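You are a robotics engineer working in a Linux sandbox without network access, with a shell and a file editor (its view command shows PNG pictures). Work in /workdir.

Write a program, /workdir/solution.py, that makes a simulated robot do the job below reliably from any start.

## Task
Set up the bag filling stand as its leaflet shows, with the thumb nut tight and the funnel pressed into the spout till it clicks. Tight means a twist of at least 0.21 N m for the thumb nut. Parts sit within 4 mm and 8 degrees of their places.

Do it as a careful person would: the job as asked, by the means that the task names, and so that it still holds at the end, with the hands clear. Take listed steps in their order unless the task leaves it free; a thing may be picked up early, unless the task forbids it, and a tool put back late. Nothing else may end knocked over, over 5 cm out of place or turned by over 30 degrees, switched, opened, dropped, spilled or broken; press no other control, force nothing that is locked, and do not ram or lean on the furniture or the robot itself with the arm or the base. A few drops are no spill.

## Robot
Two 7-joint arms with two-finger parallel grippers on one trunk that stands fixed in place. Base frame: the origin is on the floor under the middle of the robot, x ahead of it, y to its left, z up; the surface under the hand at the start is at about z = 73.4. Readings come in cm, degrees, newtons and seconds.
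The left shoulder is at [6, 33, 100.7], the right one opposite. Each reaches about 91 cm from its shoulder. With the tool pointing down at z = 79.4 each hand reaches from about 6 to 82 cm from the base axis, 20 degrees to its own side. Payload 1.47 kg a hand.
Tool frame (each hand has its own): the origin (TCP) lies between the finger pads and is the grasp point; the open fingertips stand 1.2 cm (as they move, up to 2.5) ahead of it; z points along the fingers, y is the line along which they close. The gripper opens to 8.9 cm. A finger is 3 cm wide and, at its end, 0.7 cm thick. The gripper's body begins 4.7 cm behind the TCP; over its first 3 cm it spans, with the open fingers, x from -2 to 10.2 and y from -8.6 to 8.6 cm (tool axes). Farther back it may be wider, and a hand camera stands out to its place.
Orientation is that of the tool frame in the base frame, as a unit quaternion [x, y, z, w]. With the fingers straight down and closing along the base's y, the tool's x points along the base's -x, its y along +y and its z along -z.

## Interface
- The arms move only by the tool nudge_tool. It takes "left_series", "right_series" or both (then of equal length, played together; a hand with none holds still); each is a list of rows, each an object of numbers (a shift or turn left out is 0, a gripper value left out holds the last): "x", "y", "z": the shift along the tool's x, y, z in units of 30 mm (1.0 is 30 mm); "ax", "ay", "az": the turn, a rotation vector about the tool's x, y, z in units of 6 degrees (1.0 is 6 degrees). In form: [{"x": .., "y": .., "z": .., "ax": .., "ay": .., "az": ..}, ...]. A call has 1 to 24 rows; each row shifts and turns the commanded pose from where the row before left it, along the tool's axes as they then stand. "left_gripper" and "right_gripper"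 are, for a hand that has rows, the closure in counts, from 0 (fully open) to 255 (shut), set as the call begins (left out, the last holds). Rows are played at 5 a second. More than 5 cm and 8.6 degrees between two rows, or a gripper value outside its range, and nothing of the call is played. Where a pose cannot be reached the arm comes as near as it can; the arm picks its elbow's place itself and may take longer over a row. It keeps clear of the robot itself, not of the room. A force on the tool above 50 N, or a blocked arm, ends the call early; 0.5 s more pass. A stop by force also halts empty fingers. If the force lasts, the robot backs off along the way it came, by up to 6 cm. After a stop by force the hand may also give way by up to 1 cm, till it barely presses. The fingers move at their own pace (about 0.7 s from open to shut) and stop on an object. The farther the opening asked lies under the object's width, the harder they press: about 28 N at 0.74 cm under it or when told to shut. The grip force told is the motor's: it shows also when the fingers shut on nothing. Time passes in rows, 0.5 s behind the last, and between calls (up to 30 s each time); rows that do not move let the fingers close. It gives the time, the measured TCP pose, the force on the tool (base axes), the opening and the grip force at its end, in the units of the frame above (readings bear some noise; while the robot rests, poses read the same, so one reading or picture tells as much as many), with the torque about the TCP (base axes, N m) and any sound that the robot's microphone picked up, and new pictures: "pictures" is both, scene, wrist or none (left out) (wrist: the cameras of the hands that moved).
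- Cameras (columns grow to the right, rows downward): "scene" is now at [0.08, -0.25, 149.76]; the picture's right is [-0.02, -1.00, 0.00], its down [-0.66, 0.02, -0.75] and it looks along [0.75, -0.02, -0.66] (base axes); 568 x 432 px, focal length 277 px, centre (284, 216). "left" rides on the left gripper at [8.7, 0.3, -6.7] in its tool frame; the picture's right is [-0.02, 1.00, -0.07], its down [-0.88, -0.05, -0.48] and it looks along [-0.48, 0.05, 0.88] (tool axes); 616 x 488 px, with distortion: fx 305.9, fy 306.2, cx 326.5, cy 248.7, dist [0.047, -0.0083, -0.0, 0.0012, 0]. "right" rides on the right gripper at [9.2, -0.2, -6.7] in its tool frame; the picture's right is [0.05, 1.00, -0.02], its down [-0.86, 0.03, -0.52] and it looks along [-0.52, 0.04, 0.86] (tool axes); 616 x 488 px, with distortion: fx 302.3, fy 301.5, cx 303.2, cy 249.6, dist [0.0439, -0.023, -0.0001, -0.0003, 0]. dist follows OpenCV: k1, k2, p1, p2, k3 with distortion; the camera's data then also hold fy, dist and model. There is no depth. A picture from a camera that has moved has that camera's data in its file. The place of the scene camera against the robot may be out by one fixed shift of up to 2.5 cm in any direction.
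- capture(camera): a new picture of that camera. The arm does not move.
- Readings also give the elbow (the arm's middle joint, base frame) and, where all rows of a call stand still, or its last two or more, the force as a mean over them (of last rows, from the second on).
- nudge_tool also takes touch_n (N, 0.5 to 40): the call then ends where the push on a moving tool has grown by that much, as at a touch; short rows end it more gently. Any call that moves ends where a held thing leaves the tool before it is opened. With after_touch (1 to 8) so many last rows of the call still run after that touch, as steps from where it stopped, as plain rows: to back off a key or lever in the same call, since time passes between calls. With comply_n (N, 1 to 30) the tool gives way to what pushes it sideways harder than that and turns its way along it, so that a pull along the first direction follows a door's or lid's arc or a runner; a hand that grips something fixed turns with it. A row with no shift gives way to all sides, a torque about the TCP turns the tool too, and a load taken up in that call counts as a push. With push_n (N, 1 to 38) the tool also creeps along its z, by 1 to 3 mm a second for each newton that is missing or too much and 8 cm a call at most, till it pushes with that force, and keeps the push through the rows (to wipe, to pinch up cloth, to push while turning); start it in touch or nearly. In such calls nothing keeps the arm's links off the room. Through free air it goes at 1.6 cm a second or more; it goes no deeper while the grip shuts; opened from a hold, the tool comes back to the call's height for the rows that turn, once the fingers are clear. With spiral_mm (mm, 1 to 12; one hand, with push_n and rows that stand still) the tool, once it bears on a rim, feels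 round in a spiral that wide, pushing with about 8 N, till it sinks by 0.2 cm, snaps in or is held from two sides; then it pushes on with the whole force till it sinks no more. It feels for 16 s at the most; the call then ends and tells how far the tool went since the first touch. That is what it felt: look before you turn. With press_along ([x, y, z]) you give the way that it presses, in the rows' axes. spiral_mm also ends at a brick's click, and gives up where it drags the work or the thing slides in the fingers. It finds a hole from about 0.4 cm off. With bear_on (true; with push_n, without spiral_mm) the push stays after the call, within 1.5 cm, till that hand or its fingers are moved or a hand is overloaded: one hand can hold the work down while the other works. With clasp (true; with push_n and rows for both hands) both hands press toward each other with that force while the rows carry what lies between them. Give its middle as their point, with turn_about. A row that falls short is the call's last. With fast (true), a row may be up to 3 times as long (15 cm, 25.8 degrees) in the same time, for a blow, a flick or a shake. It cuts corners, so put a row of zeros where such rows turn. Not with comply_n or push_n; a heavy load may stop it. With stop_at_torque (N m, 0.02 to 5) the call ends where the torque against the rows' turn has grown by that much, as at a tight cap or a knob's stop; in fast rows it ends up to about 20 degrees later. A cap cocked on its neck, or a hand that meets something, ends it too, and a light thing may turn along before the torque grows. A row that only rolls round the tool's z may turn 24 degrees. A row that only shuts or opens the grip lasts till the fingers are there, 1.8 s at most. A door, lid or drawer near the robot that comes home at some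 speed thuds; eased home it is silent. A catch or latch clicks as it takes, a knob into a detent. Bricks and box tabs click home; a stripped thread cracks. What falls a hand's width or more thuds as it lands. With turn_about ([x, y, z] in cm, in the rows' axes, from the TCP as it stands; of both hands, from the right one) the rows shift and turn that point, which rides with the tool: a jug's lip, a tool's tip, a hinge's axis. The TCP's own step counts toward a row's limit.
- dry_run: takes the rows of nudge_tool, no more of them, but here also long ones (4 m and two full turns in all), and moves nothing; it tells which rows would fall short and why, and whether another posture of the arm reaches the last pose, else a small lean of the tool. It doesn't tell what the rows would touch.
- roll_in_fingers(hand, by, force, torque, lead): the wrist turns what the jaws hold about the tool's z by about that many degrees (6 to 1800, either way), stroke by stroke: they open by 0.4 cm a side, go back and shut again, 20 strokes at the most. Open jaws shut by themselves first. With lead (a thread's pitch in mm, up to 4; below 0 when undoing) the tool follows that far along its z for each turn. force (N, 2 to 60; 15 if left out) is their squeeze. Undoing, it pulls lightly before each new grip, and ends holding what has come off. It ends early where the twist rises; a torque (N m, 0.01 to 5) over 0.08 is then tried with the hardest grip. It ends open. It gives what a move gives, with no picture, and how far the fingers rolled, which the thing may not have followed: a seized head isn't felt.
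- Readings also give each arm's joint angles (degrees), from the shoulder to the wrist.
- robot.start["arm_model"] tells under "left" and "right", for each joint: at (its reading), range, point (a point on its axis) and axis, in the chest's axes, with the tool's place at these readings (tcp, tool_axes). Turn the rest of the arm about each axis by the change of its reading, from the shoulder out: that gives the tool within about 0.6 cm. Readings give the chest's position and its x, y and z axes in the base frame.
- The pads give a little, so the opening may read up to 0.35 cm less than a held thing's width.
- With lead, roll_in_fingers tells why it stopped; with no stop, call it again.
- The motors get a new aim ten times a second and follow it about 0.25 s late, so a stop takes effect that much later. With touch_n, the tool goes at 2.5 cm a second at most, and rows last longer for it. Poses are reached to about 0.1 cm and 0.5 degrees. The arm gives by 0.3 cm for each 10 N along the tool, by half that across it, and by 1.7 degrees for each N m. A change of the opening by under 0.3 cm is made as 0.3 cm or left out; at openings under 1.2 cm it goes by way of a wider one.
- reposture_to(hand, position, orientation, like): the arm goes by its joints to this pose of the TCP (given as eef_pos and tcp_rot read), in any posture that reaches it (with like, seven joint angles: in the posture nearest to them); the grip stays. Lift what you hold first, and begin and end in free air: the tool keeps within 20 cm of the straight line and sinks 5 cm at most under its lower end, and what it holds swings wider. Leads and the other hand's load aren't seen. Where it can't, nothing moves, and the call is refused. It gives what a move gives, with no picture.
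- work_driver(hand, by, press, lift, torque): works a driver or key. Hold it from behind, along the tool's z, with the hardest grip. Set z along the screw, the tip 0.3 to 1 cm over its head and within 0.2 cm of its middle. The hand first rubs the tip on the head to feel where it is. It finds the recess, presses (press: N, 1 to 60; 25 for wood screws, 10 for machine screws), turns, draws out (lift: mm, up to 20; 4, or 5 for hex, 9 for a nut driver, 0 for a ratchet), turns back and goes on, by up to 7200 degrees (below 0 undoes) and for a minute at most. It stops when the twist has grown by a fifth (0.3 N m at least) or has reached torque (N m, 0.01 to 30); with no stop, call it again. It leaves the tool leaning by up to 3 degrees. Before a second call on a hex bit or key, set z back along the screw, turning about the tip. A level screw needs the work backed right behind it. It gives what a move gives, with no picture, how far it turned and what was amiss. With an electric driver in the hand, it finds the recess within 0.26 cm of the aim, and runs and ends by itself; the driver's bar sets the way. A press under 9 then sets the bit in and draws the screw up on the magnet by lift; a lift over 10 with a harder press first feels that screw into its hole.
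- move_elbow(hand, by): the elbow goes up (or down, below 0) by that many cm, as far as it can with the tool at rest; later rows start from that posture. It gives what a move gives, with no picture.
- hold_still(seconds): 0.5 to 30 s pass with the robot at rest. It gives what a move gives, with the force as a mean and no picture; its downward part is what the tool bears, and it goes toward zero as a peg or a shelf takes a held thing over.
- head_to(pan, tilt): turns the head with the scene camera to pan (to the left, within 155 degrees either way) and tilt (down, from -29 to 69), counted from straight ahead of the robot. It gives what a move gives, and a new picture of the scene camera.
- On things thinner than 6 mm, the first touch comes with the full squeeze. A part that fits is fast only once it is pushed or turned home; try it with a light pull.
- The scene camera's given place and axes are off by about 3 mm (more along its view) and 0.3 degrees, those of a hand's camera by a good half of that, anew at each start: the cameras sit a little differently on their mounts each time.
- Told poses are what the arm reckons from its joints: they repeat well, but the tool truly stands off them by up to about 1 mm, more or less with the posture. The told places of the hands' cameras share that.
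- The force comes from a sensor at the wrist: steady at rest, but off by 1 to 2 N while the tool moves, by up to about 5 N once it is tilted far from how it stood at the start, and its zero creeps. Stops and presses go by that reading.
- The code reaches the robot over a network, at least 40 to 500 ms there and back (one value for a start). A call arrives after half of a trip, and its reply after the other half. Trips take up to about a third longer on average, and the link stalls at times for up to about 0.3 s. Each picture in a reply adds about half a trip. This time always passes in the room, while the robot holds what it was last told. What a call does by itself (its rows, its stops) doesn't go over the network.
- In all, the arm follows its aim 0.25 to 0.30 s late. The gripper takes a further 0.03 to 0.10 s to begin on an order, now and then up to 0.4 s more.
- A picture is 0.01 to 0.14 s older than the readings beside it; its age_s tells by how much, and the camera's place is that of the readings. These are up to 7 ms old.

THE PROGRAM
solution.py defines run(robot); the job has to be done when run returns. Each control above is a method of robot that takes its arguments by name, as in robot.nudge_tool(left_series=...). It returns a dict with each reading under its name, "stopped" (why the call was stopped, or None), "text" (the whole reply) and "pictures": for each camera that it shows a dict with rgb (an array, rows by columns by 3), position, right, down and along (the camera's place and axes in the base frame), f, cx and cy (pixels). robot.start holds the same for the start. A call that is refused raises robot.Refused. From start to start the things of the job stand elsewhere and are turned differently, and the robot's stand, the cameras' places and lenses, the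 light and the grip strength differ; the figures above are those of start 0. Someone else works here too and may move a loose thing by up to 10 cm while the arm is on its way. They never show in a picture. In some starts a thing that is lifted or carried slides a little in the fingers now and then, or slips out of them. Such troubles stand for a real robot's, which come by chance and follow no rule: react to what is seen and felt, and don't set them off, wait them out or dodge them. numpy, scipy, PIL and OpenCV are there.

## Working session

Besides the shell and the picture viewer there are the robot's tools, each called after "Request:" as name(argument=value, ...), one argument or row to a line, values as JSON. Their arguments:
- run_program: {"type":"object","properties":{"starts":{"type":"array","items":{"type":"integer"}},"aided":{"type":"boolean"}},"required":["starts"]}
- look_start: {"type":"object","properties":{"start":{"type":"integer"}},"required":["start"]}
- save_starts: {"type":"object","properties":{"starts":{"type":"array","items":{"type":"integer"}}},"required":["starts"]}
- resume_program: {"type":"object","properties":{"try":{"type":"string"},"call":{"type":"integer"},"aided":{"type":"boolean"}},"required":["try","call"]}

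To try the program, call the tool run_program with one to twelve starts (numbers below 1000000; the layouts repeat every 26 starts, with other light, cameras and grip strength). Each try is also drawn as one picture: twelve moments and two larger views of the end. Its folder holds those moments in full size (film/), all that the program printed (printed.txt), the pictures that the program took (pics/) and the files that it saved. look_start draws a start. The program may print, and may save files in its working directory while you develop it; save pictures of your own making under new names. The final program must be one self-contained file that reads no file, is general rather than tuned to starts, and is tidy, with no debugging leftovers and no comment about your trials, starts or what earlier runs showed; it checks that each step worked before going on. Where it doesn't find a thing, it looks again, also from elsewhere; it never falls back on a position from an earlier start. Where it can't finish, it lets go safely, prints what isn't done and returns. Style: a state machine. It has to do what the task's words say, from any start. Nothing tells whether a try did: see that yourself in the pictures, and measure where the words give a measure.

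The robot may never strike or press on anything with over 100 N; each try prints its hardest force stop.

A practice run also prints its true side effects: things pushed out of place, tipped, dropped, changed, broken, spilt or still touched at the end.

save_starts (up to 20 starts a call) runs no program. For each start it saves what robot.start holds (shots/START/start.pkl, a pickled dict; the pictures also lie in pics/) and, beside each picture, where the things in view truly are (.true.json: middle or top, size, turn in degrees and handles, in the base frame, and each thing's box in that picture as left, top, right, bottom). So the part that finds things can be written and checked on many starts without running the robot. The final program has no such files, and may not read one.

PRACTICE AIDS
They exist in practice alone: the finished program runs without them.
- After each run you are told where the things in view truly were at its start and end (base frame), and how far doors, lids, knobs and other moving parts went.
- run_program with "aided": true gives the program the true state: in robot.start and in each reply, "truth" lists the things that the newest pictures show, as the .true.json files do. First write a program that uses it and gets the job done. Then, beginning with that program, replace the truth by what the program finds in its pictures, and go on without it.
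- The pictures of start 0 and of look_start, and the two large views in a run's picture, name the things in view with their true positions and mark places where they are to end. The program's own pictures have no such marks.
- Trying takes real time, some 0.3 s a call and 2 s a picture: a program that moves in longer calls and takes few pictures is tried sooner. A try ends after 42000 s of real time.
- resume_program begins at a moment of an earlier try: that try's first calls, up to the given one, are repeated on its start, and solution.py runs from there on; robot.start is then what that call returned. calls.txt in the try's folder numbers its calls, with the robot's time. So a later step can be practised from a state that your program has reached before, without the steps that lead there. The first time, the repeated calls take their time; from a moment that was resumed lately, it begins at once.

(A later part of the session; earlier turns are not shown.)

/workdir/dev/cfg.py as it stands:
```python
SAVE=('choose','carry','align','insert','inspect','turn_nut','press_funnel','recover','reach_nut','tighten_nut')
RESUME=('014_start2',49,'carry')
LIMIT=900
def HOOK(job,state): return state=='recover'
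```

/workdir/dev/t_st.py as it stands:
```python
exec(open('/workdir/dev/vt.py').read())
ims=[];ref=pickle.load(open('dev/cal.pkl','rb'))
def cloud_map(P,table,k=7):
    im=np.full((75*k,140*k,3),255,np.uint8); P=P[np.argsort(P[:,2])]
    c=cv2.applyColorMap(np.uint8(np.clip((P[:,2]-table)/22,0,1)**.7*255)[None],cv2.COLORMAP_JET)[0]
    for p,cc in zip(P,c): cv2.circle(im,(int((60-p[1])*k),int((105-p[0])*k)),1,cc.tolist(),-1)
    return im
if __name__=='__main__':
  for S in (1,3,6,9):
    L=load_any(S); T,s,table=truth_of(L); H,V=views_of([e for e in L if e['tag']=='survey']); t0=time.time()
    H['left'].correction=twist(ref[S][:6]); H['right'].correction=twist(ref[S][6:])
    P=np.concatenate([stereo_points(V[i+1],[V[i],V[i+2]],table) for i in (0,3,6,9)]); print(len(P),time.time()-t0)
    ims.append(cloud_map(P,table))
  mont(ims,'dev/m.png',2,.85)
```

```bash
cd /workdir && cat src/i_job.py
```

```text
# ----------------------------------------------------------------------------
# The state machine
# ----------------------------------------------------------------------------

SURVEYS = ((57, 32, 10), (45, 42, 16), (66, 22, 4))
SURVEY_HEIGHT, WORK_RADIUS = 41, 42
HOVER, TOUCH = 0.8, 4
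TIGHT, TIGHT_AIM, NUT_NEAR = 0.21, 0.32, 0.3
HARDEST_PRESS = 44
MOST_STEPS, MOST_SETBACKS = 500, 8


class Job:
    """Sets up the stand. Each state does one step, checks it and returns the next state, or raises a Setback."""

    def __init__(self, robot):
        self.link, self.world = Link(robot), World()
        self.hands = [Hand(self.link, side) for side in ('left', 'right')]
        self.hand, self.part = self.hands[0], None
        self.plan = self.goal = self.stroke = self.stroke_start = None
        self.expected_gap = self.twist = 0.0
        self.surveyed = self.nut_tight = self.funnel_clicked = False
        self.setbacks, self.failed_takes, self.news = 0, [], set()

    def run(self, state):
        for _ in range(MOST_STEPS):
            try:
                state = state()
            except Setback as setback:
                print(f'Setback: {setback}.')
                self.setbacks += 1
                state = self.recover
            if state is None or self.setbacks > MOST_SETBACKS:
                break
        self.finish()

    def achieved(self, news):
        """Tells of a finished step. One that is finished for the first time starts the count of setbacks anew."""
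        print(news)
        if news not in self.news:
            self.setbacks, self.failed_takes = 0, []
        self.news.add(news)

    # ---- Moves that several states share

    def travel(self, hand, goal, opening=None):
        """Takes the hand, with what it holds, through free space to the goal; the other hand makes way first."""
        if hand is not self.hand:
            self.travel(self.hand, self.hand.parking)
            self.hand = hand
        space = self.world.space(hand.part)
        if not hand.part:
            hand.straighten(space)
        path = space.route(hand, goal, opening, 15)
        if not path and goal is not hand.halt:
            self.travel(hand, hand.halt)
            hand.straighten(space)
        path = path or space.route(hand, goal, opening, 0)
        if not path:
            raise Setback(f'the {hand.side} hand has no free way')
        hand.play(path, opening)
        if apart(hand.pose, goal) > 2:
            raise Setback(f'the {hand.side} hand was stopped on its way')
        hand.tare()

    def look_down(self, hand, spot, height):
        """Three views from high over a spot, far enough apart for stereo."""
        views = []
        for offset in ((6, 0), (0, -6 * hand.outward), (0, 0)):
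            eye = np.r_[np.add(spot[:2], offset), self.world.table + height]
            self.travel(hand, hand.within_reach(hand.camera_at(eye, 0, -33 * Y), 2), FULL_OPENING)
            views.append(hand.look())
        return views

    def look_aslant(self, hand, point, distance, yaws):
        """A view of the point from that distance, from the easiest of the given sides; none if all are blocked."""
        poses = np.array([hand.looking_at(point, distance, yaw, lean * Y) for yaw in yaws for lean in (0, -15, -30, -45)])
        index = self.world.space().best_pose(hand, poses, FULL_OPENING, least_gap=3)[1]
        if index is None:
            return []
        self.travel(hand, poses[index], FULL_OPENING)
        return [hand.look()]

    def look_twice(self, point):
        """A view from where the hand is and one from another side, with the stand's pose brought up to date."""
        yaws = yaw_and_lean(self.hand.pose)[0] + np.r_[-120:-59:20, 60:121:20]
        views = [self.hand.look()] + self.look_aslant(self.hand, point, 22, yaws)
        if not self.world.track_stand(views):
            raise Setback('the stand is not where it was')
        return views

    def grasp(self, pose, width):
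        """Feels the way to a nearby pose and shuts the fingers on something of that width."""
        hand = self.hand
        if apart(hand.pose, pose) > 0.6:
            hand.move(pose, 1.0, touch_n=TOUCH)
        if apart(hand.pose, pose) > 0.6:
            raise Setback(f'the fingers met something on their way to the {self.part.name}')
        hand.settle(pose)
        hand.tare()
        hand.set_opening(0)
        if abs(hand.opening - width) > 0.35:
            raise Setback(f'the fingers did not close on the {self.part.name}')

    def aim(self):
        """Looks at the held part and at the stand, and works out the tool pose that seats the one on the other."""
        world, hand, part = self.world, self.hand, self.part
        view = hand.look()
        if not hand.see_grip(view):
            raise Setback(f'the {part.name} is not in the fingers as it was')
        if not world.track_stand([view]):
            raise Setback('the stand is not where it was')
        self.goal = closest(world.seat(part) @ part.symmetries @ inv(hand.grip), self.goal)

    def short_of_goal(self):
        return self.hand.pose[2, 3] - self.goal[2, 3]

    # ---- States: finding things

    def survey(self):
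        """Finds the table, the base and the parts from above, and sets the cameras true on them."""
        world, views, stations = self.world, [hand.look() for hand in self.hands], []
        ahead, *asides = SURVEYS[self.setbacks % len(SURVEYS)]
        for hand in self.hands[::-1]:
            stations += [self.look_down(hand, (ahead, hand.outward * aside), SURVEY_HEIGHT) for aside in asides]
        views, key_views = views + sum(stations, []), [station[-1] for station in stations]
        if not world.locate_base(views, key_views if self.setbacks else key_views[1::2], (ahead, 0), WORK_RADIUS):
            raise Setback('the stand base is not in sight')
        world.calibrate(self.hands, views)
        middle = world.parts[BASE].place()
        for part in world.missing():
            world.locate(part, views, key_views, middle, WORK_RADIUS, CERTAIN)
        world.map_clutter(np.concatenate([stereo_points(view, others, world.table) for *others, view in stations]))
        for hand, side in itertools.product(self.hands, (-1, 1)):
            views += self.look_aslant(hand, middle + 6 * Z, 24, side * np.arange(60, 121, 20))
        world.calibrate(self.hands, views)
        self.surveyed = True
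        self.achieved('The stand base is found.')
        return self.choose

    def search(self):
        """Looks for a missing part, first where it last was and then all round the stand."""
        world, part = self.world, self.world.missing()[0]
        spots = [world.parts[BASE].place() + (x, y, 0) for x, y in ((0, 0), (0, 26), (0, -26), (-22, 16), (-22, -16))]
        free_hands = [hand for hand in self.hands if not hand.part]
        height, needed = (32, CERTAIN) if self.setbacks < 2 else (SURVEY_HEIGHT - self.setbacks % 2 * 6, RECOGNISED)
        for spot in spots if part.pose is None else [part.place() - 5 * X, *spots]:
            hand = min(free_hands, key=lambda hand: np.linalg.norm(hand.arm.shoulder - spot))
            views = self.look_down(hand, (np.clip(spot[0], 42, 68), np.clip(spot[1], -45, 45)), height)
            if world.locate(part, views, views[-2:], spot, 28, needed):
                return self.choose
        raise Setback(f'the {part.name} is not in sight')

    def choose(self):
        """Picks the next step of the leaflet."""
        world = self.world
        waiting = [name for name in LEAFLET_ORDER if name not in world.fitted]
        if world.missing():
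            return self.search
        if any(hand.part for hand in self.hands):
            return self.carry
        if NUT in world.fitted and not self.nut_tight:
            return self.reach_nut
        if not waiting:
            return self.check_stand if self.funnel_clicked else self.press_funnel
        self.part = world.parts[waiting[0]]
        self.plan = plan_transfer(world, self.hands, self.part, self.failed_takes)
        return self.approach

    # ---- States: bringing a part to its place

    def approach(self):
        """Comes down to the part in two stages, looking each time whether it still lies as planned."""
        world, part, (_, hand, hold, planned, _) = self.world, self.part, self.plan
        take = planned
        self.failed_takes.append(planned)
        for rise in (7, 0):
            self.travel(hand, hand.within_reach(shift(rise * Z) @ take @ shift(-BACK_OFF * Z)), hold.opening)
            view = hand.look()
            if not world.track(part, [view]):
                raise Setback(f'the {part.name} is not where it was')
            take = closest(part.pose @ part.symmetries @ hold.pose, take)
            if world.notice_moves(view, part) or apart(take, planned) > 1.5:
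                return self.choose
        self.plan = self.plan._replace(take=take)
        return self.take

    def take(self):
        part, (_, hand, hold, take, target) = self.part, self.plan
        hand.settle(take @ shift(-BACK_OFF * Z), 0.2)
        self.grasp(take, hold.width)
        self.link.sounds.clear()
        hand.part, hand.grip = part, inv(hold.pose)
        if hand.move(shift(3 * Z) @ hand.pose, 1.0, touch_n=2 * TOUCH)['stopped'] and hand.force[2] < -2:
            hand.let_go()
            return self.inspect
        return self.carry if target is None else self.set_down

    def carry(self):
        world, hand, part = self.world, self.plan.hand, self.part
        view = hand.look()
        hand.see_grip(view)
        world.notice_moves(view, part)
        poses = world.seat(part) @ part.symmetries @ inv(hand.grip)
        index = world.space(part).best_pose(hand, poses, hand.opening + RELEASE, part.entry + HOVER, least_gap=0)[1]
        if index is None:
            return self.put_back
        self.goal = poses[index]
        self.travel(hand, hand.within_reach(shift((part.entry + HOVER + 4) * Z) @ self.goal))
        return self.align

    def align(self):
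        """Brings the held part straight over its seat by sight."""
        for _ in range(5):
            self.aim()
            hover = shift((self.part.entry + HOVER) * Z) @ self.goal
            there = apart(self.hand.pose, hover) < 0.3
            self.hand.settle(hover)
            if there:
                return self.insert
        raise Setback(f'the {self.part.name} does not keep still over its place')

    def insert(self):
        """Lowers the part until it is home, feeling round for the way in where it bears on an edge."""
        hand, part = self.hand, self.part
        home = 0.2 + CATCH * (part.name == FUNNEL)
        hand.tare()
        for _ in range(4):
            hand.move(shift(-(self.short_of_goal() + 0.4) * Z) @ hand.pose, 0.3, touch_n=TOUCH)
            if self.short_of_goal() > home:
                self.aim()
            if self.short_of_goal() > home:
                hand.play([hand.pose] * 3, push_n=7, spiral_mm=3, press_along=(-hand.pose[2, :3]).tolist())
            if self.short_of_goal() <= home:
                hand.let_go()
                return self.inspect
            hand.relax()
        raise Setback(f'the {part.name} does not go home')

    def inspect(self):
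        """Checks from two sides that the part sits in its place with the hand off it."""
        world, part = self.world, self.part
        if not world.seated(part, self.look_twice(part.place()), CATCH * (part.name == FUNNEL)):
            raise Setback(f'the {part.name} is not in its place')
        world.fitted.append(part.name)
        self.achieved(f'The {part.name} is in its place.')
        return self.choose

    def put_back(self):
        """Chooses where on the table to put a part that cannot be fitted as it is held."""
        hand, part = self.plan.hand, self.part
        targets, costs = table_targets(self.world, part, 2)
        index = self.world.space(part).best_pose(hand, targets @ inv(hand.grip), hand.opening + RELEASE, 3, costs)[1]
        if index is None:
            raise Setback(f'there is no way to put the {part.name} down')
        self.plan = self.plan._replace(target=targets[index])
        return self.set_down

    def set_down(self):
        world, hand, part, target = self.world, self.plan.hand, self.part, self.plan.target
        self.travel(hand, shift(3 * Z) @ target @ inv(hand.grip))
        hand.see_grip(hand.look())
        hand.settle(shift(3 * Z) @ target @ inv(hand.grip), 0.2)
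        hand.tare()
        hand.move(shift(-3.6 * Z) @ hand.pose, 0.3, touch_n=TOUCH)
        hand.let_go()
        world.track(part, [hand.look()])
        return self.choose

    # ---- States: running the thumb nut down, stroke by stroke

    def reach_nut(self):
        self.part, self.stroke = self.world.parts[NUT], plan_stroke(self.world, self.hands)
        self.expected_gap = self.world.nut_gap()
        self.travel(self.stroke.hand, self.stroke.first @ shift(-BACK_OFF * Z), self.stroke.hold.opening)
        return self.grip_nut

    def stroke_pose(self, angle, rise=0.0):
        """The tool's pose so many degrees into the stroke, going down with the thread."""
        return (shift((rise - THREAD_PITCH * angle / 360) * Z) @ turn(-angle * Z, self.part.place()) @ self.stroke_start)

    def stroke_angle(self):
        return (20 - turn_vector(self.hand.pose @ inv(self.stroke_start))[2]) % 360 - 20

    def nut_flats(self):
        """The tool's pose at the pair of the nut's flats that lies nearest to the stroke's start."""
        return closest(self.part.pose @ self.part.symmetries @ self.stroke.hold.pose, self.stroke.first)

    def grip_nut(self):
        world = self.world
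        if not world.track_nut([self.hand.look()]) or world.nut_gap() > max(self.expected_gap, 0) + 0.35:
            world.fitted.remove(NUT)
            raise Setback('the thumb nut does not run down the stud')
        self.grasp(self.nut_flats(), self.stroke.hold.width)
        self.stroke_start = self.hand.pose
        return self.turn_nut

    def turn_nut(self):
        free = self.world.nut_gap() > NUT_NEAR
        angles = np.linspace(0, self.stroke.sweep, 2 + int(self.stroke.sweep / (16 if free else 5)))
        reply = self.hand.play([self.stroke_pose(angle, -0.1) for angle in angles], stop_at_torque=0.15, fast=bool(free))
        return self.tighten_nut if reply['stopped'] else self.swing_back

    def tighten_nut(self):
        """Turns on in small steps until the wrist, at rest, bears well over the twist that the task asks."""
        hand, axis, self.twist = self.hand, self.part.place(), 0.0
        for _ in range(25):
            if self.twist < TIGHT_AIM and self.stroke_angle() < self.stroke.sweep + 10:
                hand.play([shift(GIVE * hand.force * [1, 1, 0]) @ turn(-1.5 * Z, axis) @ hand.pose] * 4)
                self.twist = max(self.twist, hand.torque_about(axis)[2])
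        if self.twist < (TIGHT_AIM + TIGHT) / 2:
            return self.swing_back
        hand.let_go()
        return self.check_nut

    def swing_back(self):
        hand, nut, angle = self.hand, self.part, self.stroke_angle()
        nut.pose = self.stroke_pose(angle) @ inv(self.stroke_start) @ nut.pose
        self.expected_gap -= THREAD_PITCH * angle / 360
        start = -turn_vector(self.nut_flats() @ inv(self.stroke_start))[2]
        hand.set_opening(self.stroke.hold.opening)
        way = [self.stroke_pose(back) for back in np.linspace(angle, start, 2 + int(abs(angle - start) / 20))]
        hand.play(way[1:-1] + [self.nut_flats()] * 2, fast=True)
        return self.grip_nut

    def check_nut(self):
        """Checks that the twist came from the nut bearing on the ring arm, which now stands level."""
        world, ring_arm = self.world, self.world.parts[RING_ARM]
        ring_arm.pose = world.seat(ring_arm)
        views = self.look_twice(ring_arm.place())
        if not (world.seated(ring_arm, views) and world.track_nut(views)) or world.nut_gap() > NUT_NEAR:
            ring_arm.found = self.part.found = True
            raise Setback('the thumb nut binds without clamping the ring arm')
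        self.nut_tight = True
        self.achieved(f'The thumb nut is tight at {self.twist:.2f} N m.')
        return self.choose

    # ---- States: the funnel's catch and the last look

    def press_funnel(self):
        """Presses into the funnel's throat with the finger ends, a little harder each time, until it clicks."""
        hand, pose = plan_press(self.world, self.hands)
        self.travel(hand, shift(6 * Z) @ pose, PRESS_OPENING)
        hand.move(shift(-1.5 * Z) @ pose, 0.5, touch_n=TOUCH)
        for _ in range(30):
            if not self.link.heard('snap', 'click') and hand.force[2] < HARDEST_PRESS and apart(hand.pose, pose) < 2:
                hand.play([shift(GIVE * hand.force * [1, 1, 0] - 0.2 * Z) @ hand.pose])
        self.funnel_clicked = self.link.heard('snap', 'click')
        hand.relax()
        hand.move(shift(6 * Z) @ hand.pose, 1.0)
        if not self.funnel_clicked:
            self.world.fitted.remove(FUNNEL)
            raise Setback('the funnel did not click')
        self.achieved('The funnel has clicked into the spout.')
        return self.choose

    def check_stand(self):
        """Checks that the parts which nothing clamps are still in their places."""
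        world, views = self.world, []
        for side in (-1, 1):
            views += self.look_aslant(self.hand, world.parts[SPOUT].place(), 28, side * np.arange(40, 121, 20))
        for name in (FUNNEL, DISH) if views and world.track_stand(views) else ():
            if not world.seated(world.parts[name], views):
                world.fitted.remove(name)
                self.funnel_clicked &= name != FUNNEL
                raise Setback(f'the {name} is no longer in its place')
        return None

    # ---- Setbacks and the end

    def recover(self):
        """Frees the hand and chooses where to take up the work again."""
        hand, part = self.hand, self.hand.part
        if not self.surveyed:
            return self.survey
        if part and hand.holds_something():
            hand.relax()
            return self.choose if self.setbacks % 2 or self.world.missing() else self.put_back
        hand.let_go()
        if part and np.linalg.norm((part.place() - apply(self.world.seat(part), part.hub))[:2]) < 1:
            part.pose = closest(self.world.seat(part) @ part.symmetries, part.pose)
            return self.inspect
        if part:
            part.found = False
        return self.choose

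    def finish(self):
        """Puts down whatever is still held, takes the hands clear and tells what is not done."""
        for hand in self.hands:
            with contextlib.suppress(Setback):
                if hand.part:
                    self.put_back()()
            with contextlib.suppress(Setback):
                if hand.part:
                    hand.move(shift((self.world.table - hand.pose[2, 3]) * Z) @ hand.pose, 0.4, touch_n=TOUCH)
                    hand.let_go()
        with contextlib.suppress(Setback):
            if self.setbacks:
                self.hand.let_go()
            self.travel(self.hand, self.hand.parking)
        undone = [f'the {name} is not in its place' for name in LEAFLET_ORDER if name not in self.world.fitted]
        undone += ['the thumb nut is not tight'] * (not self.nut_tight)
        undone += ['the funnel has not clicked'] * (not self.funnel_clicked)
        print(f'Not done: {"; ".join(undone)}.' if undone else 'The bag filling stand is set up.')


def run(robot):
    job = Job(robot)
    job.run(job.survey)
```

```bash
cd /workdir && cat src/e_vision.py
```

```text
# ----------------------------------------------------------------------------
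# Pictures, and fitting shapes to their edges
# ----------------------------------------------------------------------------

LIGHT_RED_YELLOW = np.float32([[1 / 3, 1 / 3, 1 / 3], [1, -1, 0], [0.5, 0.5, -1]])
NO_SCREENS = np.zeros((0, 4, 3))
RECOGNISED, CERTAIN = 0.38, 0.5
SLIDES = ((0, 0, 0), (0, .7, 0), (.6, .2, 0), (-.6, .2, 0), (0, .2, 12), (0, .2, -12), (0, .2, 25), (0, .2, -25))


def camera_pose(picture):
    axes = np.transpose([picture['right'], picture['down'], picture['along']])
    return frame(Rotation.from_matrix(axes).as_matrix(), picture['position'])


def blur(image, sigma):
    return cv2.GaussianBlur(image, (0, 0), sigma)


def sample(image, pixels):
    """The image's values at a table of pixels; zero outside."""
    return cv2.remap(image, np.float32(pixels), None, cv2.INTER_LINEAR)


class View:
    """A hand camera's picture, freed of distortion and colour cast."""

    def __init__(self, hand, picture):
        self.hand, self.told = hand, camera_pose(picture)
        self.lens = np.array([[picture['f'], 0, picture['cx']],
                              [0, picture.get('fy', picture['f']), picture['cy']], [0, 0, 1]])
        self.size = picture['rgb'].shape[1::-1]
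        source = cv2.initUndistortRectifyMap(self.lens, np.array(picture.get('dist', np.zeros(5)), float), None,
                                             self.lens, self.size, cv2.CV_32FC2)[0]
        rgb = cv2.remap(np.float32(picture['rgb']), source, None, cv2.INTER_CUBIC, borderMode=cv2.BORDER_REPLICATE)
        self.inside = np.uint8(((source > 2) & (source < np.array(self.size) - 3)).all(2))
        fingers = [apply(inv(hand.mount @ hand.correction), cuboid(*box)) for box in hand.boxes()[:8]]
        self.fingers, self.clear = np.concatenate(fingers), self.inside.copy()
        for box in fingers:
            cv2.fillConvexPoly(self.clear, cv2.convexHull(np.int32(self.pixels(box).reshape(-1, 2))), 0)
        self.clear = cv2.erode(self.clear, np.ones((15, 15), np.uint8))
        rgb = np.maximum(rgb, 0) / np.maximum(np.median(rgb[self.clear > 0]), 10)
        rgb = rgb / self._cast(rgb)
        self.tones = np.log(rgb + 0.2) @ LIGHT_RED_YELLOW.T
        opposed = rgb @ LIGHT_RED_YELLOW.T
        smooth = np.dstack([blur(opposed[..., 0], 0.6), 0.8 * blur(opposed[..., 1:], 1.0)])
        gain = (self.inside / 32 / (blur(opposed[..., 0], 5) + 0.2))[..., None]
        dx, dy = gain * cv2.Scharr(smooth, -1, 1, 0), gain * cv2.Scharr(smooth, -1, 0, 1)
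        self.tensor = np.float32(np.dstack([(dx * dx).sum(2), (dx * dy).sum(2), (dy * dy).sum(2)]))
        self.grain = np.sqrt(np.median((self.tensor[..., 0] + self.tensor[..., 2])[self.clear > 0]))

    def _cast(self, rgb):
        """The commonest tint, which is the table's."""
        tints = np.log(blur(rgb, 2)[::4, ::4][self.clear[::4, ::4] > 0] + 0.02)
        tints -= tints.mean(1, keepdims=True)
        dull = np.linalg.norm(tints, axis=1)
        return np.exp(np.median(tints[dull <= max(0.3, np.percentile(dull, 10))], axis=0))

    @property
    def pose(self):
        return self.told @ self.hand.correction

    def pixels(self, points):
        """Where points given in the camera's frame show."""
        return points[..., :2] / np.maximum(points[..., 2:], 0.5) * self.lens.diagonal()[:2] + self.lens[:2, 2]

    def shows(self, points, screens):
        """Which of the points, in the camera's frame, are in the picture and behind neither a finger nor a screen."""
        pixels = self.pixels(points)
        shown = (points[:, 2] > 2) & ((pixels > 14) & (pixels < np.array(self.size) - 15)).all(1)
        shown[shown] = ~hidden(points[shown], np.concatenate([self.fingers, apply(inv(self.pose), screens)]))
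        return shown

    def edges_of(self, shape, placement):
        """A placed shape's edge points: their indices, places, and normals and lengths in the picture."""
        index = shape.edges_seen_from(inv(placement)[:3, 3])
        points = apply(placement, shape.edge_points[index])
        ways = 100 * (self.pixels(points + 0.01 * shape.edge_ways[index] @ placement[:3, :3].T) - self.pixels(points))
        return index, points, unit(ways[:, ::-1] * [1, -1]), np.linalg.norm(ways, axis=1) * shape.edge_lengths[index]

    def contrast(self, normals, pixels=None):
        """How strongly an edge with that normal shows at each pixel, in units of a just visible one."""
        xx, xy, yy = np.moveaxis(self.tensor if pixels is None else sample(self.tensor, pixels), -1, 0)
        x, y = np.moveaxis(normals, -1, 0)
        across = np.maximum(xx * x * x + 2 * xy * x * y + yy * y * y, 0)
        lengthwise = np.maximum(xx + yy - across, 0)
        return np.maximum(np.sqrt(across) - np.sqrt(lengthwise), 0) / np.hypot(0.008, 1.5 * self.grain)

    def edge_maps(self):
        """For eight normals: how much better an edge with that normal shows nearby than one across it."""
        maps = []
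        for angle in np.arange(8) * np.pi / 8:
            contrast = np.float32(self.contrast(np.float32([np.cos(angle), np.sin(angle)])) * self.clear)
            maps.append(blur(cv2.dilate(contrast ** 2 / (contrast ** 2 + 1), np.ones((3, 3))), 1.0))
        return np.float16(maps - 0.7 * np.roll(maps, 4, axis=0))

    def paint(self, name):
        """Where the picture has that part's colour."""
        hue, stray, _ = PAINT[name]
        light, red, yellow = np.moveaxis(blur(self.tones, 0.7), -1, 0)
        if hue is None:
            return np.float32((np.hypot(red, yellow) < 0.3) & (light < (-0.1 if name == SLEEVE else np.inf)))
        return np.float32((np.hypot(red, yellow) > 0.2) & (abs(wrap(np.degrees(np.arctan2(yellow, red)) - hue)) < stray))


class Outline:
    """The visible edge points of a placed shape, each with the picture's edges that lie across from it."""

    def __init__(self, view, shape, placement, screens, reach):
        index, points, normals, lengths = view.edges_of(shape, placement)
        shown = view.shows(points, screens)
        self.share, self.index = shown.mean(), index[shown]
        self.points, self.pixels = shape.edge_points[self.index], view.pixels(points[shown])
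        self.normals, self.weights = normals[shown], np.minimum(lengths[shown], 8)
        steps = np.arange(-np.ceil(reach) - 1, np.ceil(reach) + 2)
        profile = np.zeros((0, len(steps)))
        if shown.any():
            profile = view.contrast(self.normals[:, None], self.pixels[:, None] + steps[:, None] * self.normals[:, None])
        before, here, after = profile[:, :-2], profile[:, 1:-1], profile[:, 2:]
        peak = (here > before) & (here >= after)
        self.offsets = steps[1:-1] + peak * (after - before) / np.maximum(4 * here - 2 * (before + after), 1e-9)
        self.strengths = peak * here ** 2 / (here ** 2 + 1)

    def match(self, moved, tolerance):
        """For each point, moved by so many pixels: the offset of the likely edge, and how well it shows."""
        likely = self.strengths * np.exp(-0.5 * ((self.offsets - np.reshape(moved, (-1, 1))) / tolerance) ** 2)
        return (likely ** 2 * self.offsets).sum(1) / ((likely ** 2).sum(1) + 1e-12), likely.max(1)


def adjust(sightings, place, spread, tolerances):
    """Finds the parameters, each of about its spread, at which place() lays the shapes on the pictures' edges.

    A sighting is a view, a shape and the quads that may screen it; place() gives the shapes in the cameras' frames.
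    """
    spread = np.asarray(spread, float)
    state, eye = np.zeros(len(spread)), np.eye(len(spread))
    for tolerance in tolerances:
        placements = np.array(place(state * spread))
        slopes = np.array([place((state + 1e-3 * step) * spread) for step in eye]) - placements
        outlines, jacobians = [], []
        for (view, shape, screens), placement, slope in zip(sightings, placements, slopes.swapaxes(0, 1)):
            outline = Outline(view, shape, placement, screens, 3 * tolerance)
            moved = [view.pixels(apply(placement + change, outline.points)) - outline.pixels for change in slope]
            outlines.append(outline)
            jacobians.append(1e3 * (np.array(moved) * outline.normals).sum(2).T)
        step = np.zeros(len(spread))
        for _ in range(5):
            stiffness, pull = eye.copy(), -state
            for outline, jacobian in zip(outlines, jacobians):
                offsets, support = outline.match(jacobian @ step, tolerance)
                weighted = jacobian.T * (outline.weights * support / (25 * tolerance ** 2))
                stiffness, pull = stiffness + weighted @ jacobian, pull + weighted @ offsets
            step = np.linalg.solve(stiffness, pull)
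        state = state + step
    return state * spread


def refine(part, pose, views, screens, spread, tolerances):
    """The pose near the given one that fits the views best; spread is for shifts along and turns about x, y, z."""
    hub, to_cameras = apply(pose, part.hub), inv(np.array([view.pose for view in views]))
    change = adjust([(view, part.shape, screens) for view in views],
                    lambda change: to_cameras @ twist(change, hub) @ pose, spread, tolerances)
    return twist(change, hub) @ pose


def likeness(part, pose, views, screens):
    """From 0 to 1: how well the views show the part's edges and colour at that pose."""
    seen, found, painted = [], [], []
    for view in views:
        placement = inv(view.pose) @ pose
        outline = Outline(view, part.shape, placement, screens, 4)
        skin = apply(placement, part.shape.skin[::1 + len(part.shape.skin) // 200])
        skin = skin[view.shows(skin, np.concatenate([screens, apply(pose, part.shape.quads)]))]
        if outline.share < 0.2 or not len(skin):
            continue
        tolerance = np.hypot(0.9, 0.04 * view.lens[0, 0] / np.linalg.norm(apply(placement, part.hub)))
        alike = (outline.normals @ outline.normals.T) ** 8 @ outline.weights / outline.weights.sum()
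        seen.append(outline.share)
        found.append(np.average(outline.match(0, tolerance)[1], weights=outline.weights / (alike + 0.05)))
        painted.extend(sample(view.paint(part.name), view.pixels(skin)[None])[0])
    if not seen:
        return 0.0
    share, due = np.mean(painted), PAINT[part.name][2]
    colour = np.clip(min(share / (0.6 * due), 2 - (share - due) / 0.3), 0, 1)
    return float(np.dot(seen, found) / (sum(seen) + 0.1) * colour)


def stands_out(part, pose, views):
    """Whether the part's colour ends at its outline, as it does not on a larger thing of that colour."""
    around = []
    for view in views:
        hull = cv2.convexHull(np.float32(view.pixels(apply(inv(view.pose) @ pose, part.shape.corners))))[:, 0]
        halo = (hull + 5 * unit(hull - hull.mean(0)))[None]
        around.extend(sample(view.paint(part.name), halo)[sample(view.clear, halo) > 0])
    hue, _, due = PAINT[part.name]
    return hue is None or sum(around) < 0.6 * due * len(around)


def fit_held(part, grip, view):
    """The likeness and the pose in the tool's frame of a held part, which may have slid or swung between the pads."""
    tool, pads = view.told @ inv(view.hand.mount), 1.7 * Z

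    def fit(guess, spread, tolerances, doubt):
        change = adjust([(view, part.shape, NO_SCREENS)],
                        lambda change: [inv(view.pose) @ tool @ twist(change, pads) @ guess], spread, tolerances)
        fitted = twist(change, pads) @ guess
        return likeness(part, tool @ fitted, [view], NO_SCREENS) - doubt, fitted

    fits = [fit(grip, (.1, .03, .06, 1, 1.5, 1), (6, 4, 2.5, 1.5, 1), 0)]
    fits += [fit(twist((x, 0, z, 0, angle, 0), pads) @ grip, (.4, .04, .4, 1.5, 8, 1.5), (12, 8, 5, 3, 2, 1.2), 0.04)
             for x, z, angle in SLIDES]
    return max(fits, key=lambda entry: entry[0])


def proposals(part, rest, view, spots):
    """The few poses, with the part lying in that way on one of the spots, that suit the view's edges best."""
    to_camera = inv(view.pose)
    hubs = apply(to_camera, spots + apply(rest, part.hub))
    size = 0.5 * min(part.shape.radius, 5) * view.lens[0, 0] / max(view.pose[2, 3] - spots[0, 2], 10)
    hints = np.dstack([view.paint(part.name) / PAINT[part.name][2], 2 * np.float32(view.edge_maps).max(0)])
    likely = (sample(blur(hints * view.clear[..., None], size), view.pixels(hubs)[None])[0] > 0.25).all(1)
    spots = spots[likely & (hubs[:, 2] > 5)]
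    tiles = np.unique(spots[:, :2] // 6, axis=0, return_inverse=True)[1].ravel()
    yaws = [0] if part.round and abs(rest[2, 2]) > 0.99 else range(0, 360, 12)
    found = []
    for tile, yaw in itertools.product(set(tiles), yaws):
        members = spots[tiles == tile]
        pose = shift(members.mean(0)) @ turn(Z * yaw) @ rest
        index, points, normals, lengths = view.edges_of(part.shape, to_camera @ pose)
        chosen = np.searchsorted(np.cumsum(lengths), (np.arange(80) + 0.5) / 80 * lengths.sum())
        offsets = members - members.mean(0)
        pixels = view.pixels(points[chosen] + (offsets @ to_camera[:3, :3].T)[:, None])
        columns, rows = np.moveaxis(np.clip(np.rint(pixels), 0, np.array(view.size) - 1).astype(int), -1, 0)
        bins = np.rint(np.arctan2(normals[chosen, 1], normals[chosen, 0]) * 8 / np.pi).astype(int) % 8
        scores = view.edge_maps[bins, rows, columns].mean(1, dtype=float)
        found.append((scores.max(), shift(offsets[scores.argmax()]) @ pose))
    return distinct(part, found, 3)


def distinct(part, scored_poses, count):
    """The best of the scored poses, leaving out those that nearly repeat a better one."""
    kept = []
    marks = part.hub + np.array([0 * Z, 3 * Z] + ([] if part.round else [4 * X]))
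    for score, pose in sorted(scored_poses, key=lambda entry: -entry[0]):
        if len(kept) < count and all(np.abs(apply(pose - other, marks)).max() > 1.5 for _, other in kept):
            kept.append((score, pose))
    return kept


def stereo_points(view, others, table):
    """Points of the things that stand on the table, from sweeping a level plane through the views."""
    def detail(picture):
        fine = blur(picture.tones, 0.8) - blur(picture.tones, 3)
        fine[..., 1:] *= 0.4
        energy = np.sqrt(blur((fine ** 2).sum(2), 3))
        return fine / (energy + 0.02)[..., None], energy

    (reference, energy), details = detail(view), [detail(other)[0] for other in others]
    rays = view.pose[:3, :3] @ inv(view.lens)
    drops = 1 / np.linspace(1 / (view.pose[2, 3] - table + 2), 1 / 14, 100)
    costs = np.empty((len(drops), *energy[::2, ::2].shape), np.float32)
    for cost, drop in zip(costs, drops):
        total, count = 0.25, 0.5
        for other, fine in zip(others, details):
            baseline = view.pose[:3, 3] - other.pose[:3, 3]
            mapping = other.lens @ other.pose[:3, :3].T @ (np.eye(3) - np.outer(baseline, Z) / drop) @ rays
            warped, clear = (cv2.warpPerspective(image, mapping, view.size, flags=cv2.INTER_LINEAR | cv2.WARP_INVERSE_MAP)
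                             for image in (fine, other.clear))
            difference = cv2.transform(cv2.absdiff(warped, reference) ** 2, np.ones((1, 3)))
            total = total + (cv2.blur(difference, (11, 11)) * clear)[::2, ::2]
            count = count + clear[::2, ::2]
        cost[:] = total / count
    best, least = costs.argmin(0), costs.min(0)
    costs[abs(np.arange(len(drops), dtype=np.int8)[:, None, None] - np.int8(best)) < 4] = np.inf
    sure = (least < 0.22) & (costs.min(0) > 1.6 * least) & ((energy > 0.02) & (view.clear > 0))[::2, ::2]
    sure &= (view.tensor[::2, ::2, [0, 2]].sum(2) > (0.01 + 2 * view.grain) ** 2) & (best < len(drops) - 1)
    rows, columns = np.nonzero(sure)
    ways = np.c_[2 * columns, 2 * rows, np.ones(len(rows))] @ rays.T
    points = view.pose[:3, 3] - ways / ways[:, 2:] * drops[best[sure], None]
    points = points[(points[:, 2] > table + 0.7) & (ways[:, 2] < -0.3)]
    return points[cKDTree(points).query_ball_point(points, 1.5, return_length=True) >= 8]
```

```bash
cd /workdir && cat dev/fake.py && cat dev/wrap.py && cat dev/t_world.py && ls dev runs shots
```

```text
"""Kinematic stand-in for the robot: checks planning on random layouts. usage: fake.py mode first count"""
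exec(open('/workdir/dev/vt.py').read())
ST=pickle.load(open('/workdir/shots/2/start.pkl','rb'))
LOG=[]; _print=print
def print(*a): LOG.append(' '.join(map(str,a)))
class Robot:
    class Refused(Exception): pass
    def __init__(s,rng):
        s.start=pickle.load(open('/workdir/shots/%d/start.pkl'%rng.integers(13),'rb')); s.r=dict(s.start); s.t=0; s.turned=0; s.low=99
    def state(s):
        f=sys._getframe()
        while f.f_back.f_code.co_name not in('run','finish'): f=f.f_back
        return f.f_code.co_name
    def put(s,h,pose,q):
        s.r=dict(s.r); s.r.update({h.side+'_eef_pos':pose[:3,3],h.side+'_tcp_rot':Rotation.from_matrix(pose[:3,:3]).as_quat(),h.side+'_joint angles':q,'stopped':None,'heard':''})
    def reposture_to(s,hand,position,orientation,like):
        h=s.job.hands[hand=='right']; s.put(h,h.pose,np.array(like)); s.t+=3; LOG.append('R'); return s.r
    def nudge_tool(s,**a):
        h=s.job.hands['right_series' in a]; rows=a[h.side+'_series']; pose=h.pose; q=h.reading('joint angles'); st=s.state(); k=3 if a.get('fast') else 1; bad=0
        for r in rows:
            v=np.array([r[x] for x in('x','y','z')])*3; w=np.array([r[x] for x in('ax','ay','az')])*6
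            assert np.linalg.norm(v)<=5*k and np.linalg.norm(w)<=8.6*k,(st,v,w)
            pose=pose@shift(v)@turn(w); q=h.arm.follow(q,[pose])[-1]; s.t+=.2
            if not bad and ((q<h.arm.limits[:,0]).any() or (q>h.arm.limits[:,1]).any() or apart(h.arm.forward(q)[0],pose)>1.2): bad=1; LOG.append('!LIMIT %s %s slack %.1f'%(st,np.int32(q),h.arm.slack(pose)))
        if bad: q=h.arm.posture(h.within_reach(pose,3))
        s.t+=.8; s.put(h,pose,q); g=a.get(h.side+'_gripper')
        if g is not None:
            s.r[h.side+'_width']=FULL_OPENING*(1-g/255) if g<255 else (s.job.stroke if st=='grip_nut' else s.job.plan).hold.width; s.r[h.side+'_grip_force']=28*(g==255)
            if g<255 and st=='set_down':
                p=s.job.part; pose=p.pose
                if p.name in HALFWAY: pose=turn(swing(pose[:3,2]*np.sign(pose[2,2]),Z),p.place())@pose
                TRUE[p.name]=p.grounded(p.nearest_rest(pose)[1],TABLE)
        s.r[h.side+'_wrist_torque']=[0,0,.4*(st=='tighten_nut')]
        if st=='turn_nut':
            s.turned+=-sum(r['az'] for r in rows)*-6/max(.5,-pose[2,2]); s.r['stopped']='x' if s.turned>2600 else None
        if st=='press_funnel' and len(rows)==1: s.r['heard']='snap'
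        return s.r
class V_:
    def __init__(s,h): s.hand=h
Hand.look=lambda s:V_(s)
def stereo_points(*a): return NO_POINTS
def fit_held(p,g,v): return 1,g
def _lb(s,*a): s.table=TABLE; s.put(s.parts[BASE],TRUE[BASE]); return True
def _lo(s,p,*a): s.put(p,TRUE[p.name]); return True
def _se(s,p,*a): p.pose=s.seat(p); return True
def _tn(s,*a): n=s.parts[NUT]; n.pose=shift(Z*(s.seat(n)[2,3]-RB.turned/360*.125-n.pose[2,3]))@n.pose; return True
def _mc(s,*a): s.clutter=CL
World.locate_base=_lb; World.locate=World.track=_lo; World.seated=_se; World.track_nut=_tn; World.map_clutter=_mc
World.calibrate=World.track_stand=lambda *a:True; World.notice_moves=lambda *a:False
_pt=plan_transfer
def plan_transfer(*a):
    t=time.time(); p=_pt(*a); LOG.append('%s%d:%s%.1f%s%s'%(a[2].name.split()[-1][:3],a[2].nearest_rest(a[2].pose)[0],p.hand.side[0],p.cost,'S' if p.target is not None else '','(%.0fs)'%(time.time()-t) if time.time()-t>5 else '')); return p
_ps=plan_stroke
def plan_stroke(*a): p=_ps(*a); LOG.append('sw%d/%.0f'%(p.sweep,p.hold.cost)); return p
def box(c,size,yaw=0): return apply(shift(c)@turn(Z*yaw),Shape(cuboid(-np.array(size)*[.5,.5,0],np.array(size)*[.5,.5,1])).skin[::3])
def layout(rng,mode):
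    global TABLE,TRUE,CL
    TABLE=rng.uniform(72.3,74.4); P={n:Part(n,1) for n in PIECES}; bx,by=rng.uniform(58,71),rng.uniform(-26,22)
    TRUE={BASE:shift((bx,by,TABLE))@turn(Z*rng.uniform(-45,45))@shift(5.5*X)}
    CL=[np.array([(83+.38*h,y,TABLE+h) for h in range(25) for y in np.r_[by-18:by+14,by-75:by-32]]),box((61,by-53,TABLE),(12,38,10)),box((61,by-74,TABLE),(6,10,38)),box((49,by-35,TABLE),(3,20,2)),box((rng.uniform(63,73),by-rng.uniform(15,25),TABLE),(6,6,3))]
    occ=np.concatenate(CL+[apply(TRUE[BASE],P[BASE].shape.skin)]); CL=np.concatenate(CL); odd=LEAFLET_ORDER[int(mode[1])] if mode[0]=='o' else None
    for n in rng.permutation(LEAFLET_ORDER):
        p=P[n]
        while True:
            r=rng.integers(1,len(p.rests)) if n==odd else int(n==FUNNEL and rng.random()<.3)
            x,y=rng.uniform(max(37,bx-28),min(81,bx+14)),by+rng.uniform(-28,30); pose=shift((x,y,TABLE))@turn(Z*rng.uniform(0,360))@p.rests[r]; sk=apply(pose,p.shape.skin)
            if np.hypot(x-bx,y-by)<31 and cKDTree(occ[:,:2]).query(sk[::5,:2])[0].min()>1.0: break
        TRUE[n]=pose; occ=np.r_[occ,sk]
def trial(seed,mode):
    global RB,job
    rng=np.random.default_rng(seed); layout(rng,mode); LOG.clear(); RB=Robot(rng); job=RB.job=Job(RB); t=time.time(); first={n:apply(p,job.world.parts[n].hub)[:2] for n,p in TRUE.items()}
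    if mode[0]=='o':
        k=int(mode[1]); w=job.world; _lb(w); _mc(w); job.surveyed=True; job.nut_tight=True; job.funnel_clicked=True; job.hand=job.hands[1]; job.check_stand=lambda:None
        for n in LEAFLET_ORDER: w.put(w.parts[n],TRUE[n])
        for n in LEAFLET_ORDER[:k]: w.put(w.parts[n],w.seat(w.parts[n])); w.fitted.append(n)
        ch=job.choose; job.choose=lambda: None if LEAFLET_ORDER[k] in w.fitted else ch()
        def first_(): job.park(); job.hand=job.hands[0]; job.park(); return job.choose
        job.run(first_)
    else: job.run(job.survey)
    ok=LEAFLET_ORDER[int(mode[1])] in job.world.fitted if mode[0]=='o' else 'set up' in LOG[-1]
    L=[l for l in LOG if not l.startswith(('The ','Not done'))]; txt=' '.join(k+('*%d'%n if n>1 else '') for k,n in ((k,len(list(g))) for k,g in itertools.groupby(L)))
    _print(seed,'ok  ' if ok else 'FAIL','%.0f/%.0fs'%(RB.t,time.time()-t),np.int32(first[BASE]),txt[:260],*([np.int32(first[job.part.name])] if not ok or mode[0]=='o' else []),flush=True)
MOST_STEPS=300; MOST_SETBACKS=2
if __name__=='__main__' and len(sys.argv)>3:
    if sys.argv[1][0]=='o': MOST_STEPS=32
    for seed in range(int(sys.argv[2]),int(sys.argv[2])+int(sys.argv[3])): trial(seed,sys.argv[1])

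# ---- development wrapper
import pickle, time, os, sys, traceback, glob
np.set_printoptions(precision=2,suppress=True,linewidth=200)
TN={BASE:'filling stand base',FUNNEL:'filling funnel'}
_T0=time.time(); _LIMIT=[1500]; _T={}; _N=[0]; _L=[None]
def dbg(*a):
    if _L[0] is None: _L[0]=open('dbg.txt','w')
    _print(*a,file=_L[0],flush=True)
_print=print
def print(*a): _print(*a); dbg('>>',*a)
_call=Link.call
def call(self,control,**a):
    if time.time()-_T0>_LIMIT[0]: raise RuntimeError('watchdog')
    rep=_call(self,control,**a); _N[0]+=1
    for o in rep.get('truth') or []: _T[o['name']]=dict(o,n=_N[0])
    ex={k:(v[15:110] if k=='stopped' else v) for k,v in rep.items() if v is not None and not k.startswith(('left_','right_','chest','head','stopped in')) and 'joints allow' not in k and k not in('text','truth','pictures','t')}
    if control!='capture':
        s='left' if 'left_series' in a or a.get('hand')=='left' else 'right'; r=self.readings
        dbg('    #%d t%.0f %s %s rows%d'%(_N[0],r['t'],sys._getframe(2).f_code.co_name,s[0],len(a.get(s+'_series',[]))),{k:v for k,v in a.items() if 'series' not in k and k!='press_along'},r[s+'_eef_pos'],'F',r[s+'_ft_force'],'T',r[s+'_wrist_torque'],'w',r[s+'_width'],r[s+'_grip_force'],ex or '',*(['q',np.int32(r[s+'_joint angles'])] if sys._getframe(2).f_code.co_name=='travel' else []))
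    else: dbg('    #%d capture'%_N[0])
    return rep
Link.call=call
def err(p,pose=None):
    o=_T.get(TN.get(p.name,p.name)); pose=p.pose if pose is None else pose
    if pose is None: return ''
    if not o or o['n']<_N[0]: return '%s at %s tilt %.1f'%(p.name,apply(pose,p.shape.middle),angle_between(pose[:3,2],Z))
    return '%s err %s tilt %.1f/%s'%(p.name,apply(pose,p.shape.middle)-o['centre'],angle_between(pose[:3,2],Z),o['tilt'])+('' if p.round else ' yaw %.1f/%s'%(wrap(heading(pose[:3,0])-90),o['yaw']))
_fh=fit_held
def fit_held(part,grip,views):
    t=time.time(); sc,g=_fh(part,grip,views); d=g@inv(grip); dbg('  held %.2f'%sc,'d',apply(d,1.7*Z)-1.7*Z,turn_vector(d),err(part,views.hand.pose@g),'%.1fs'%(time.time()-t)); return sc,g
def _wrapw(name):
    f=getattr(World,name)
    def g(self,*a,**k):
        t=time.time(); r=f(self,*a,**k); p=a[0] if isinstance(a[0],Part) else self.parts[NUT if 'nut' in name else BASE]; V=a[1] if isinstance(a[0],Part) or name=='calibrate' else a[0]
        dbg('  '+name,r,p.name,'like %.2f'%(self.scored(p,p.pose,V)[0] if p.pose is not None else 0),err(p),'%.1fs'%(time.time()-t),*(['scale %.3f table %.2f'%(self.scale,self.table)] if name=='calibrate' else ['offset',p.pose[:3,3]-self.seat(p)[:3,3]] if name=='seated' else ['gap %.2f'%self.nut_gap()] if name=='track_nut' else [])); return r
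    setattr(World,name,g)
for _n in('locate','track','track_stand','track_nut','calibrate','seated','locate_base'):
    if hasattr(World,_n): _wrapw(_n)
_pt=plan_transfer
def plan_transfer(*a):
    t=time.time(); p=_pt(*a); dbg('  plan',a[2].name,'%.1f'%p.cost,p.hand.side,'pitch %.0f'%angle_between(p.hold.pose[:3,2],-Z),'yaw/lean',*yaw_and_lean(p.take),'staged' if p.target is not None else '','%.1fs'%(time.time()-t)); return p
class _P(pickle.Pickler):
    def persistent_id(s,o): return 'link' if isinstance(o,Link) else ('c',o.__name__) if isinstance(o,type) and globals().get(o.__name__) is o else None
def run(robot):
    global _T0
    _T0=t0=time.time(); job=Job(robot); state=job.survey; cfg={}
    exec(open('/workdir/dev/cfg.py').read(),globals(),cfg); _LIMIT[0]=cfg.get('LIMIT',1500)
    if robot.start['t']>1:
        class U(pickle.Unpickler):
            def persistent_load(s,i): return job.link if i=='link' else globals()[i[1]]
        f=glob.glob('/workdir/runs/%s/st_%03d_*.pkl'%cfg['RESUME'][:2]); f=[x for x in f if cfg['RESUME'][2] in x][0]
        job.__dict__.update(U(open(f,'rb')).load()); state=getattr(job,cfg['RESUME'][2]); _N[0]=cfg['RESUME'][1]+_N[0]
    def traced(f):
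        def g():
            dbg('STATE',f.__name__,'call',_N[0],'real %.0f'%(time.time()-t0))
            if f.__name__ in cfg['SAVE']: _P(open('st_%03d_%s.pkl'%(_N[0],f.__name__),'wb')).dump(dict({k:v for k,v in job.__dict__.items() if not callable(v)},_readings={k:v for k,v in job.link.readings.items() if k!='pictures'}))
            if 'HOOK' in cfg and cfg['HOOK'](job,f.__name__): return None
            return f()
        return g
    first=state.__name__
    for n in STATES: setattr(job,n,traced(getattr(job,n)))
    try: job.run(getattr(job,first))
    except Exception: dbg(traceback.format_exc()); raise
exec(open('/workdir/dev/t_st.py').read().split("if __name__")[0])
for S in map(int,sys.argv[2:]):
    L=load_any(S); T={}
    for e in L[::-1]: T.update(e['truth'])
    H,V=views_of([e for e in L if e['tag'] in('survey','start')]); W=World(); t0=time.time(); K=V[3::3]
    W.locate(W.parts[BASE],V,K[1::2],(62,0),40); W.table=W.parts[BASE].pose[2,3]; W.calibrate(list(H.values()),V)
    for p in W.missing(): W.locate(p,V,K,W.parts[BASE].place(),42)
    W.calibrate(list(H.values()),V)
    print(S,'%.0fs'%(time.time()-t0),'scale %.3f table %.2f'%(W.scale,W.table),[p.name for p in W.missing()])
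    for p in W.others():
        o=T.get(TN.get(p.name,p.name)); print('   ',p.name[-5:],apply(p.pose,p.shape.middle)-o['centre'] if o else '?','%.0f %.2f'%(angle_between(p.pose[:3,2],Z),likeness(p,p.pose,V,W.screens(p))),end='')
    W.map_clutter(np.concatenate([stereo_points(V[i+1],[V[i],V[i+2]],W.table) for i in (2,5,8,11)])); print(len(W.clutter),flush=True)
    ims.append(cloud_map(W.clutter,W.table))
mont(ims,sys.argv[1],3,.6)
dev:
__pycache__
build.sh
cal.pkl
cfg.py
collect.py
data.py
ed.py
exp1.py
exp2.py
exp3.py
fake.py
fk.sh
geo.py
lib0.py
m.png
m2.png
mont.py
shapefit.py
show.sh
t_ba.py
t_cal.py
t_col.py
t_dims.py
t_find.py
t_st.py
t_world.py
t_zoom.py
vt.py
wrap.py

runs:
002_start1
003_start0
004_start0
005_start0
006_start2
007_start0
008_start2
009_start2
010_start2
011_start0
011_start1
011_start10
011_start11
011_start3
011_start5
011_start6
011_start7
011_start8
011_start9
012_start1
012_start11
012_start3
012_start6
012_start9
013_start2
014_start2
015_start2
016_start2

shots:
0
1
10
11
12
2
3
4
5
6
7
8
9
```

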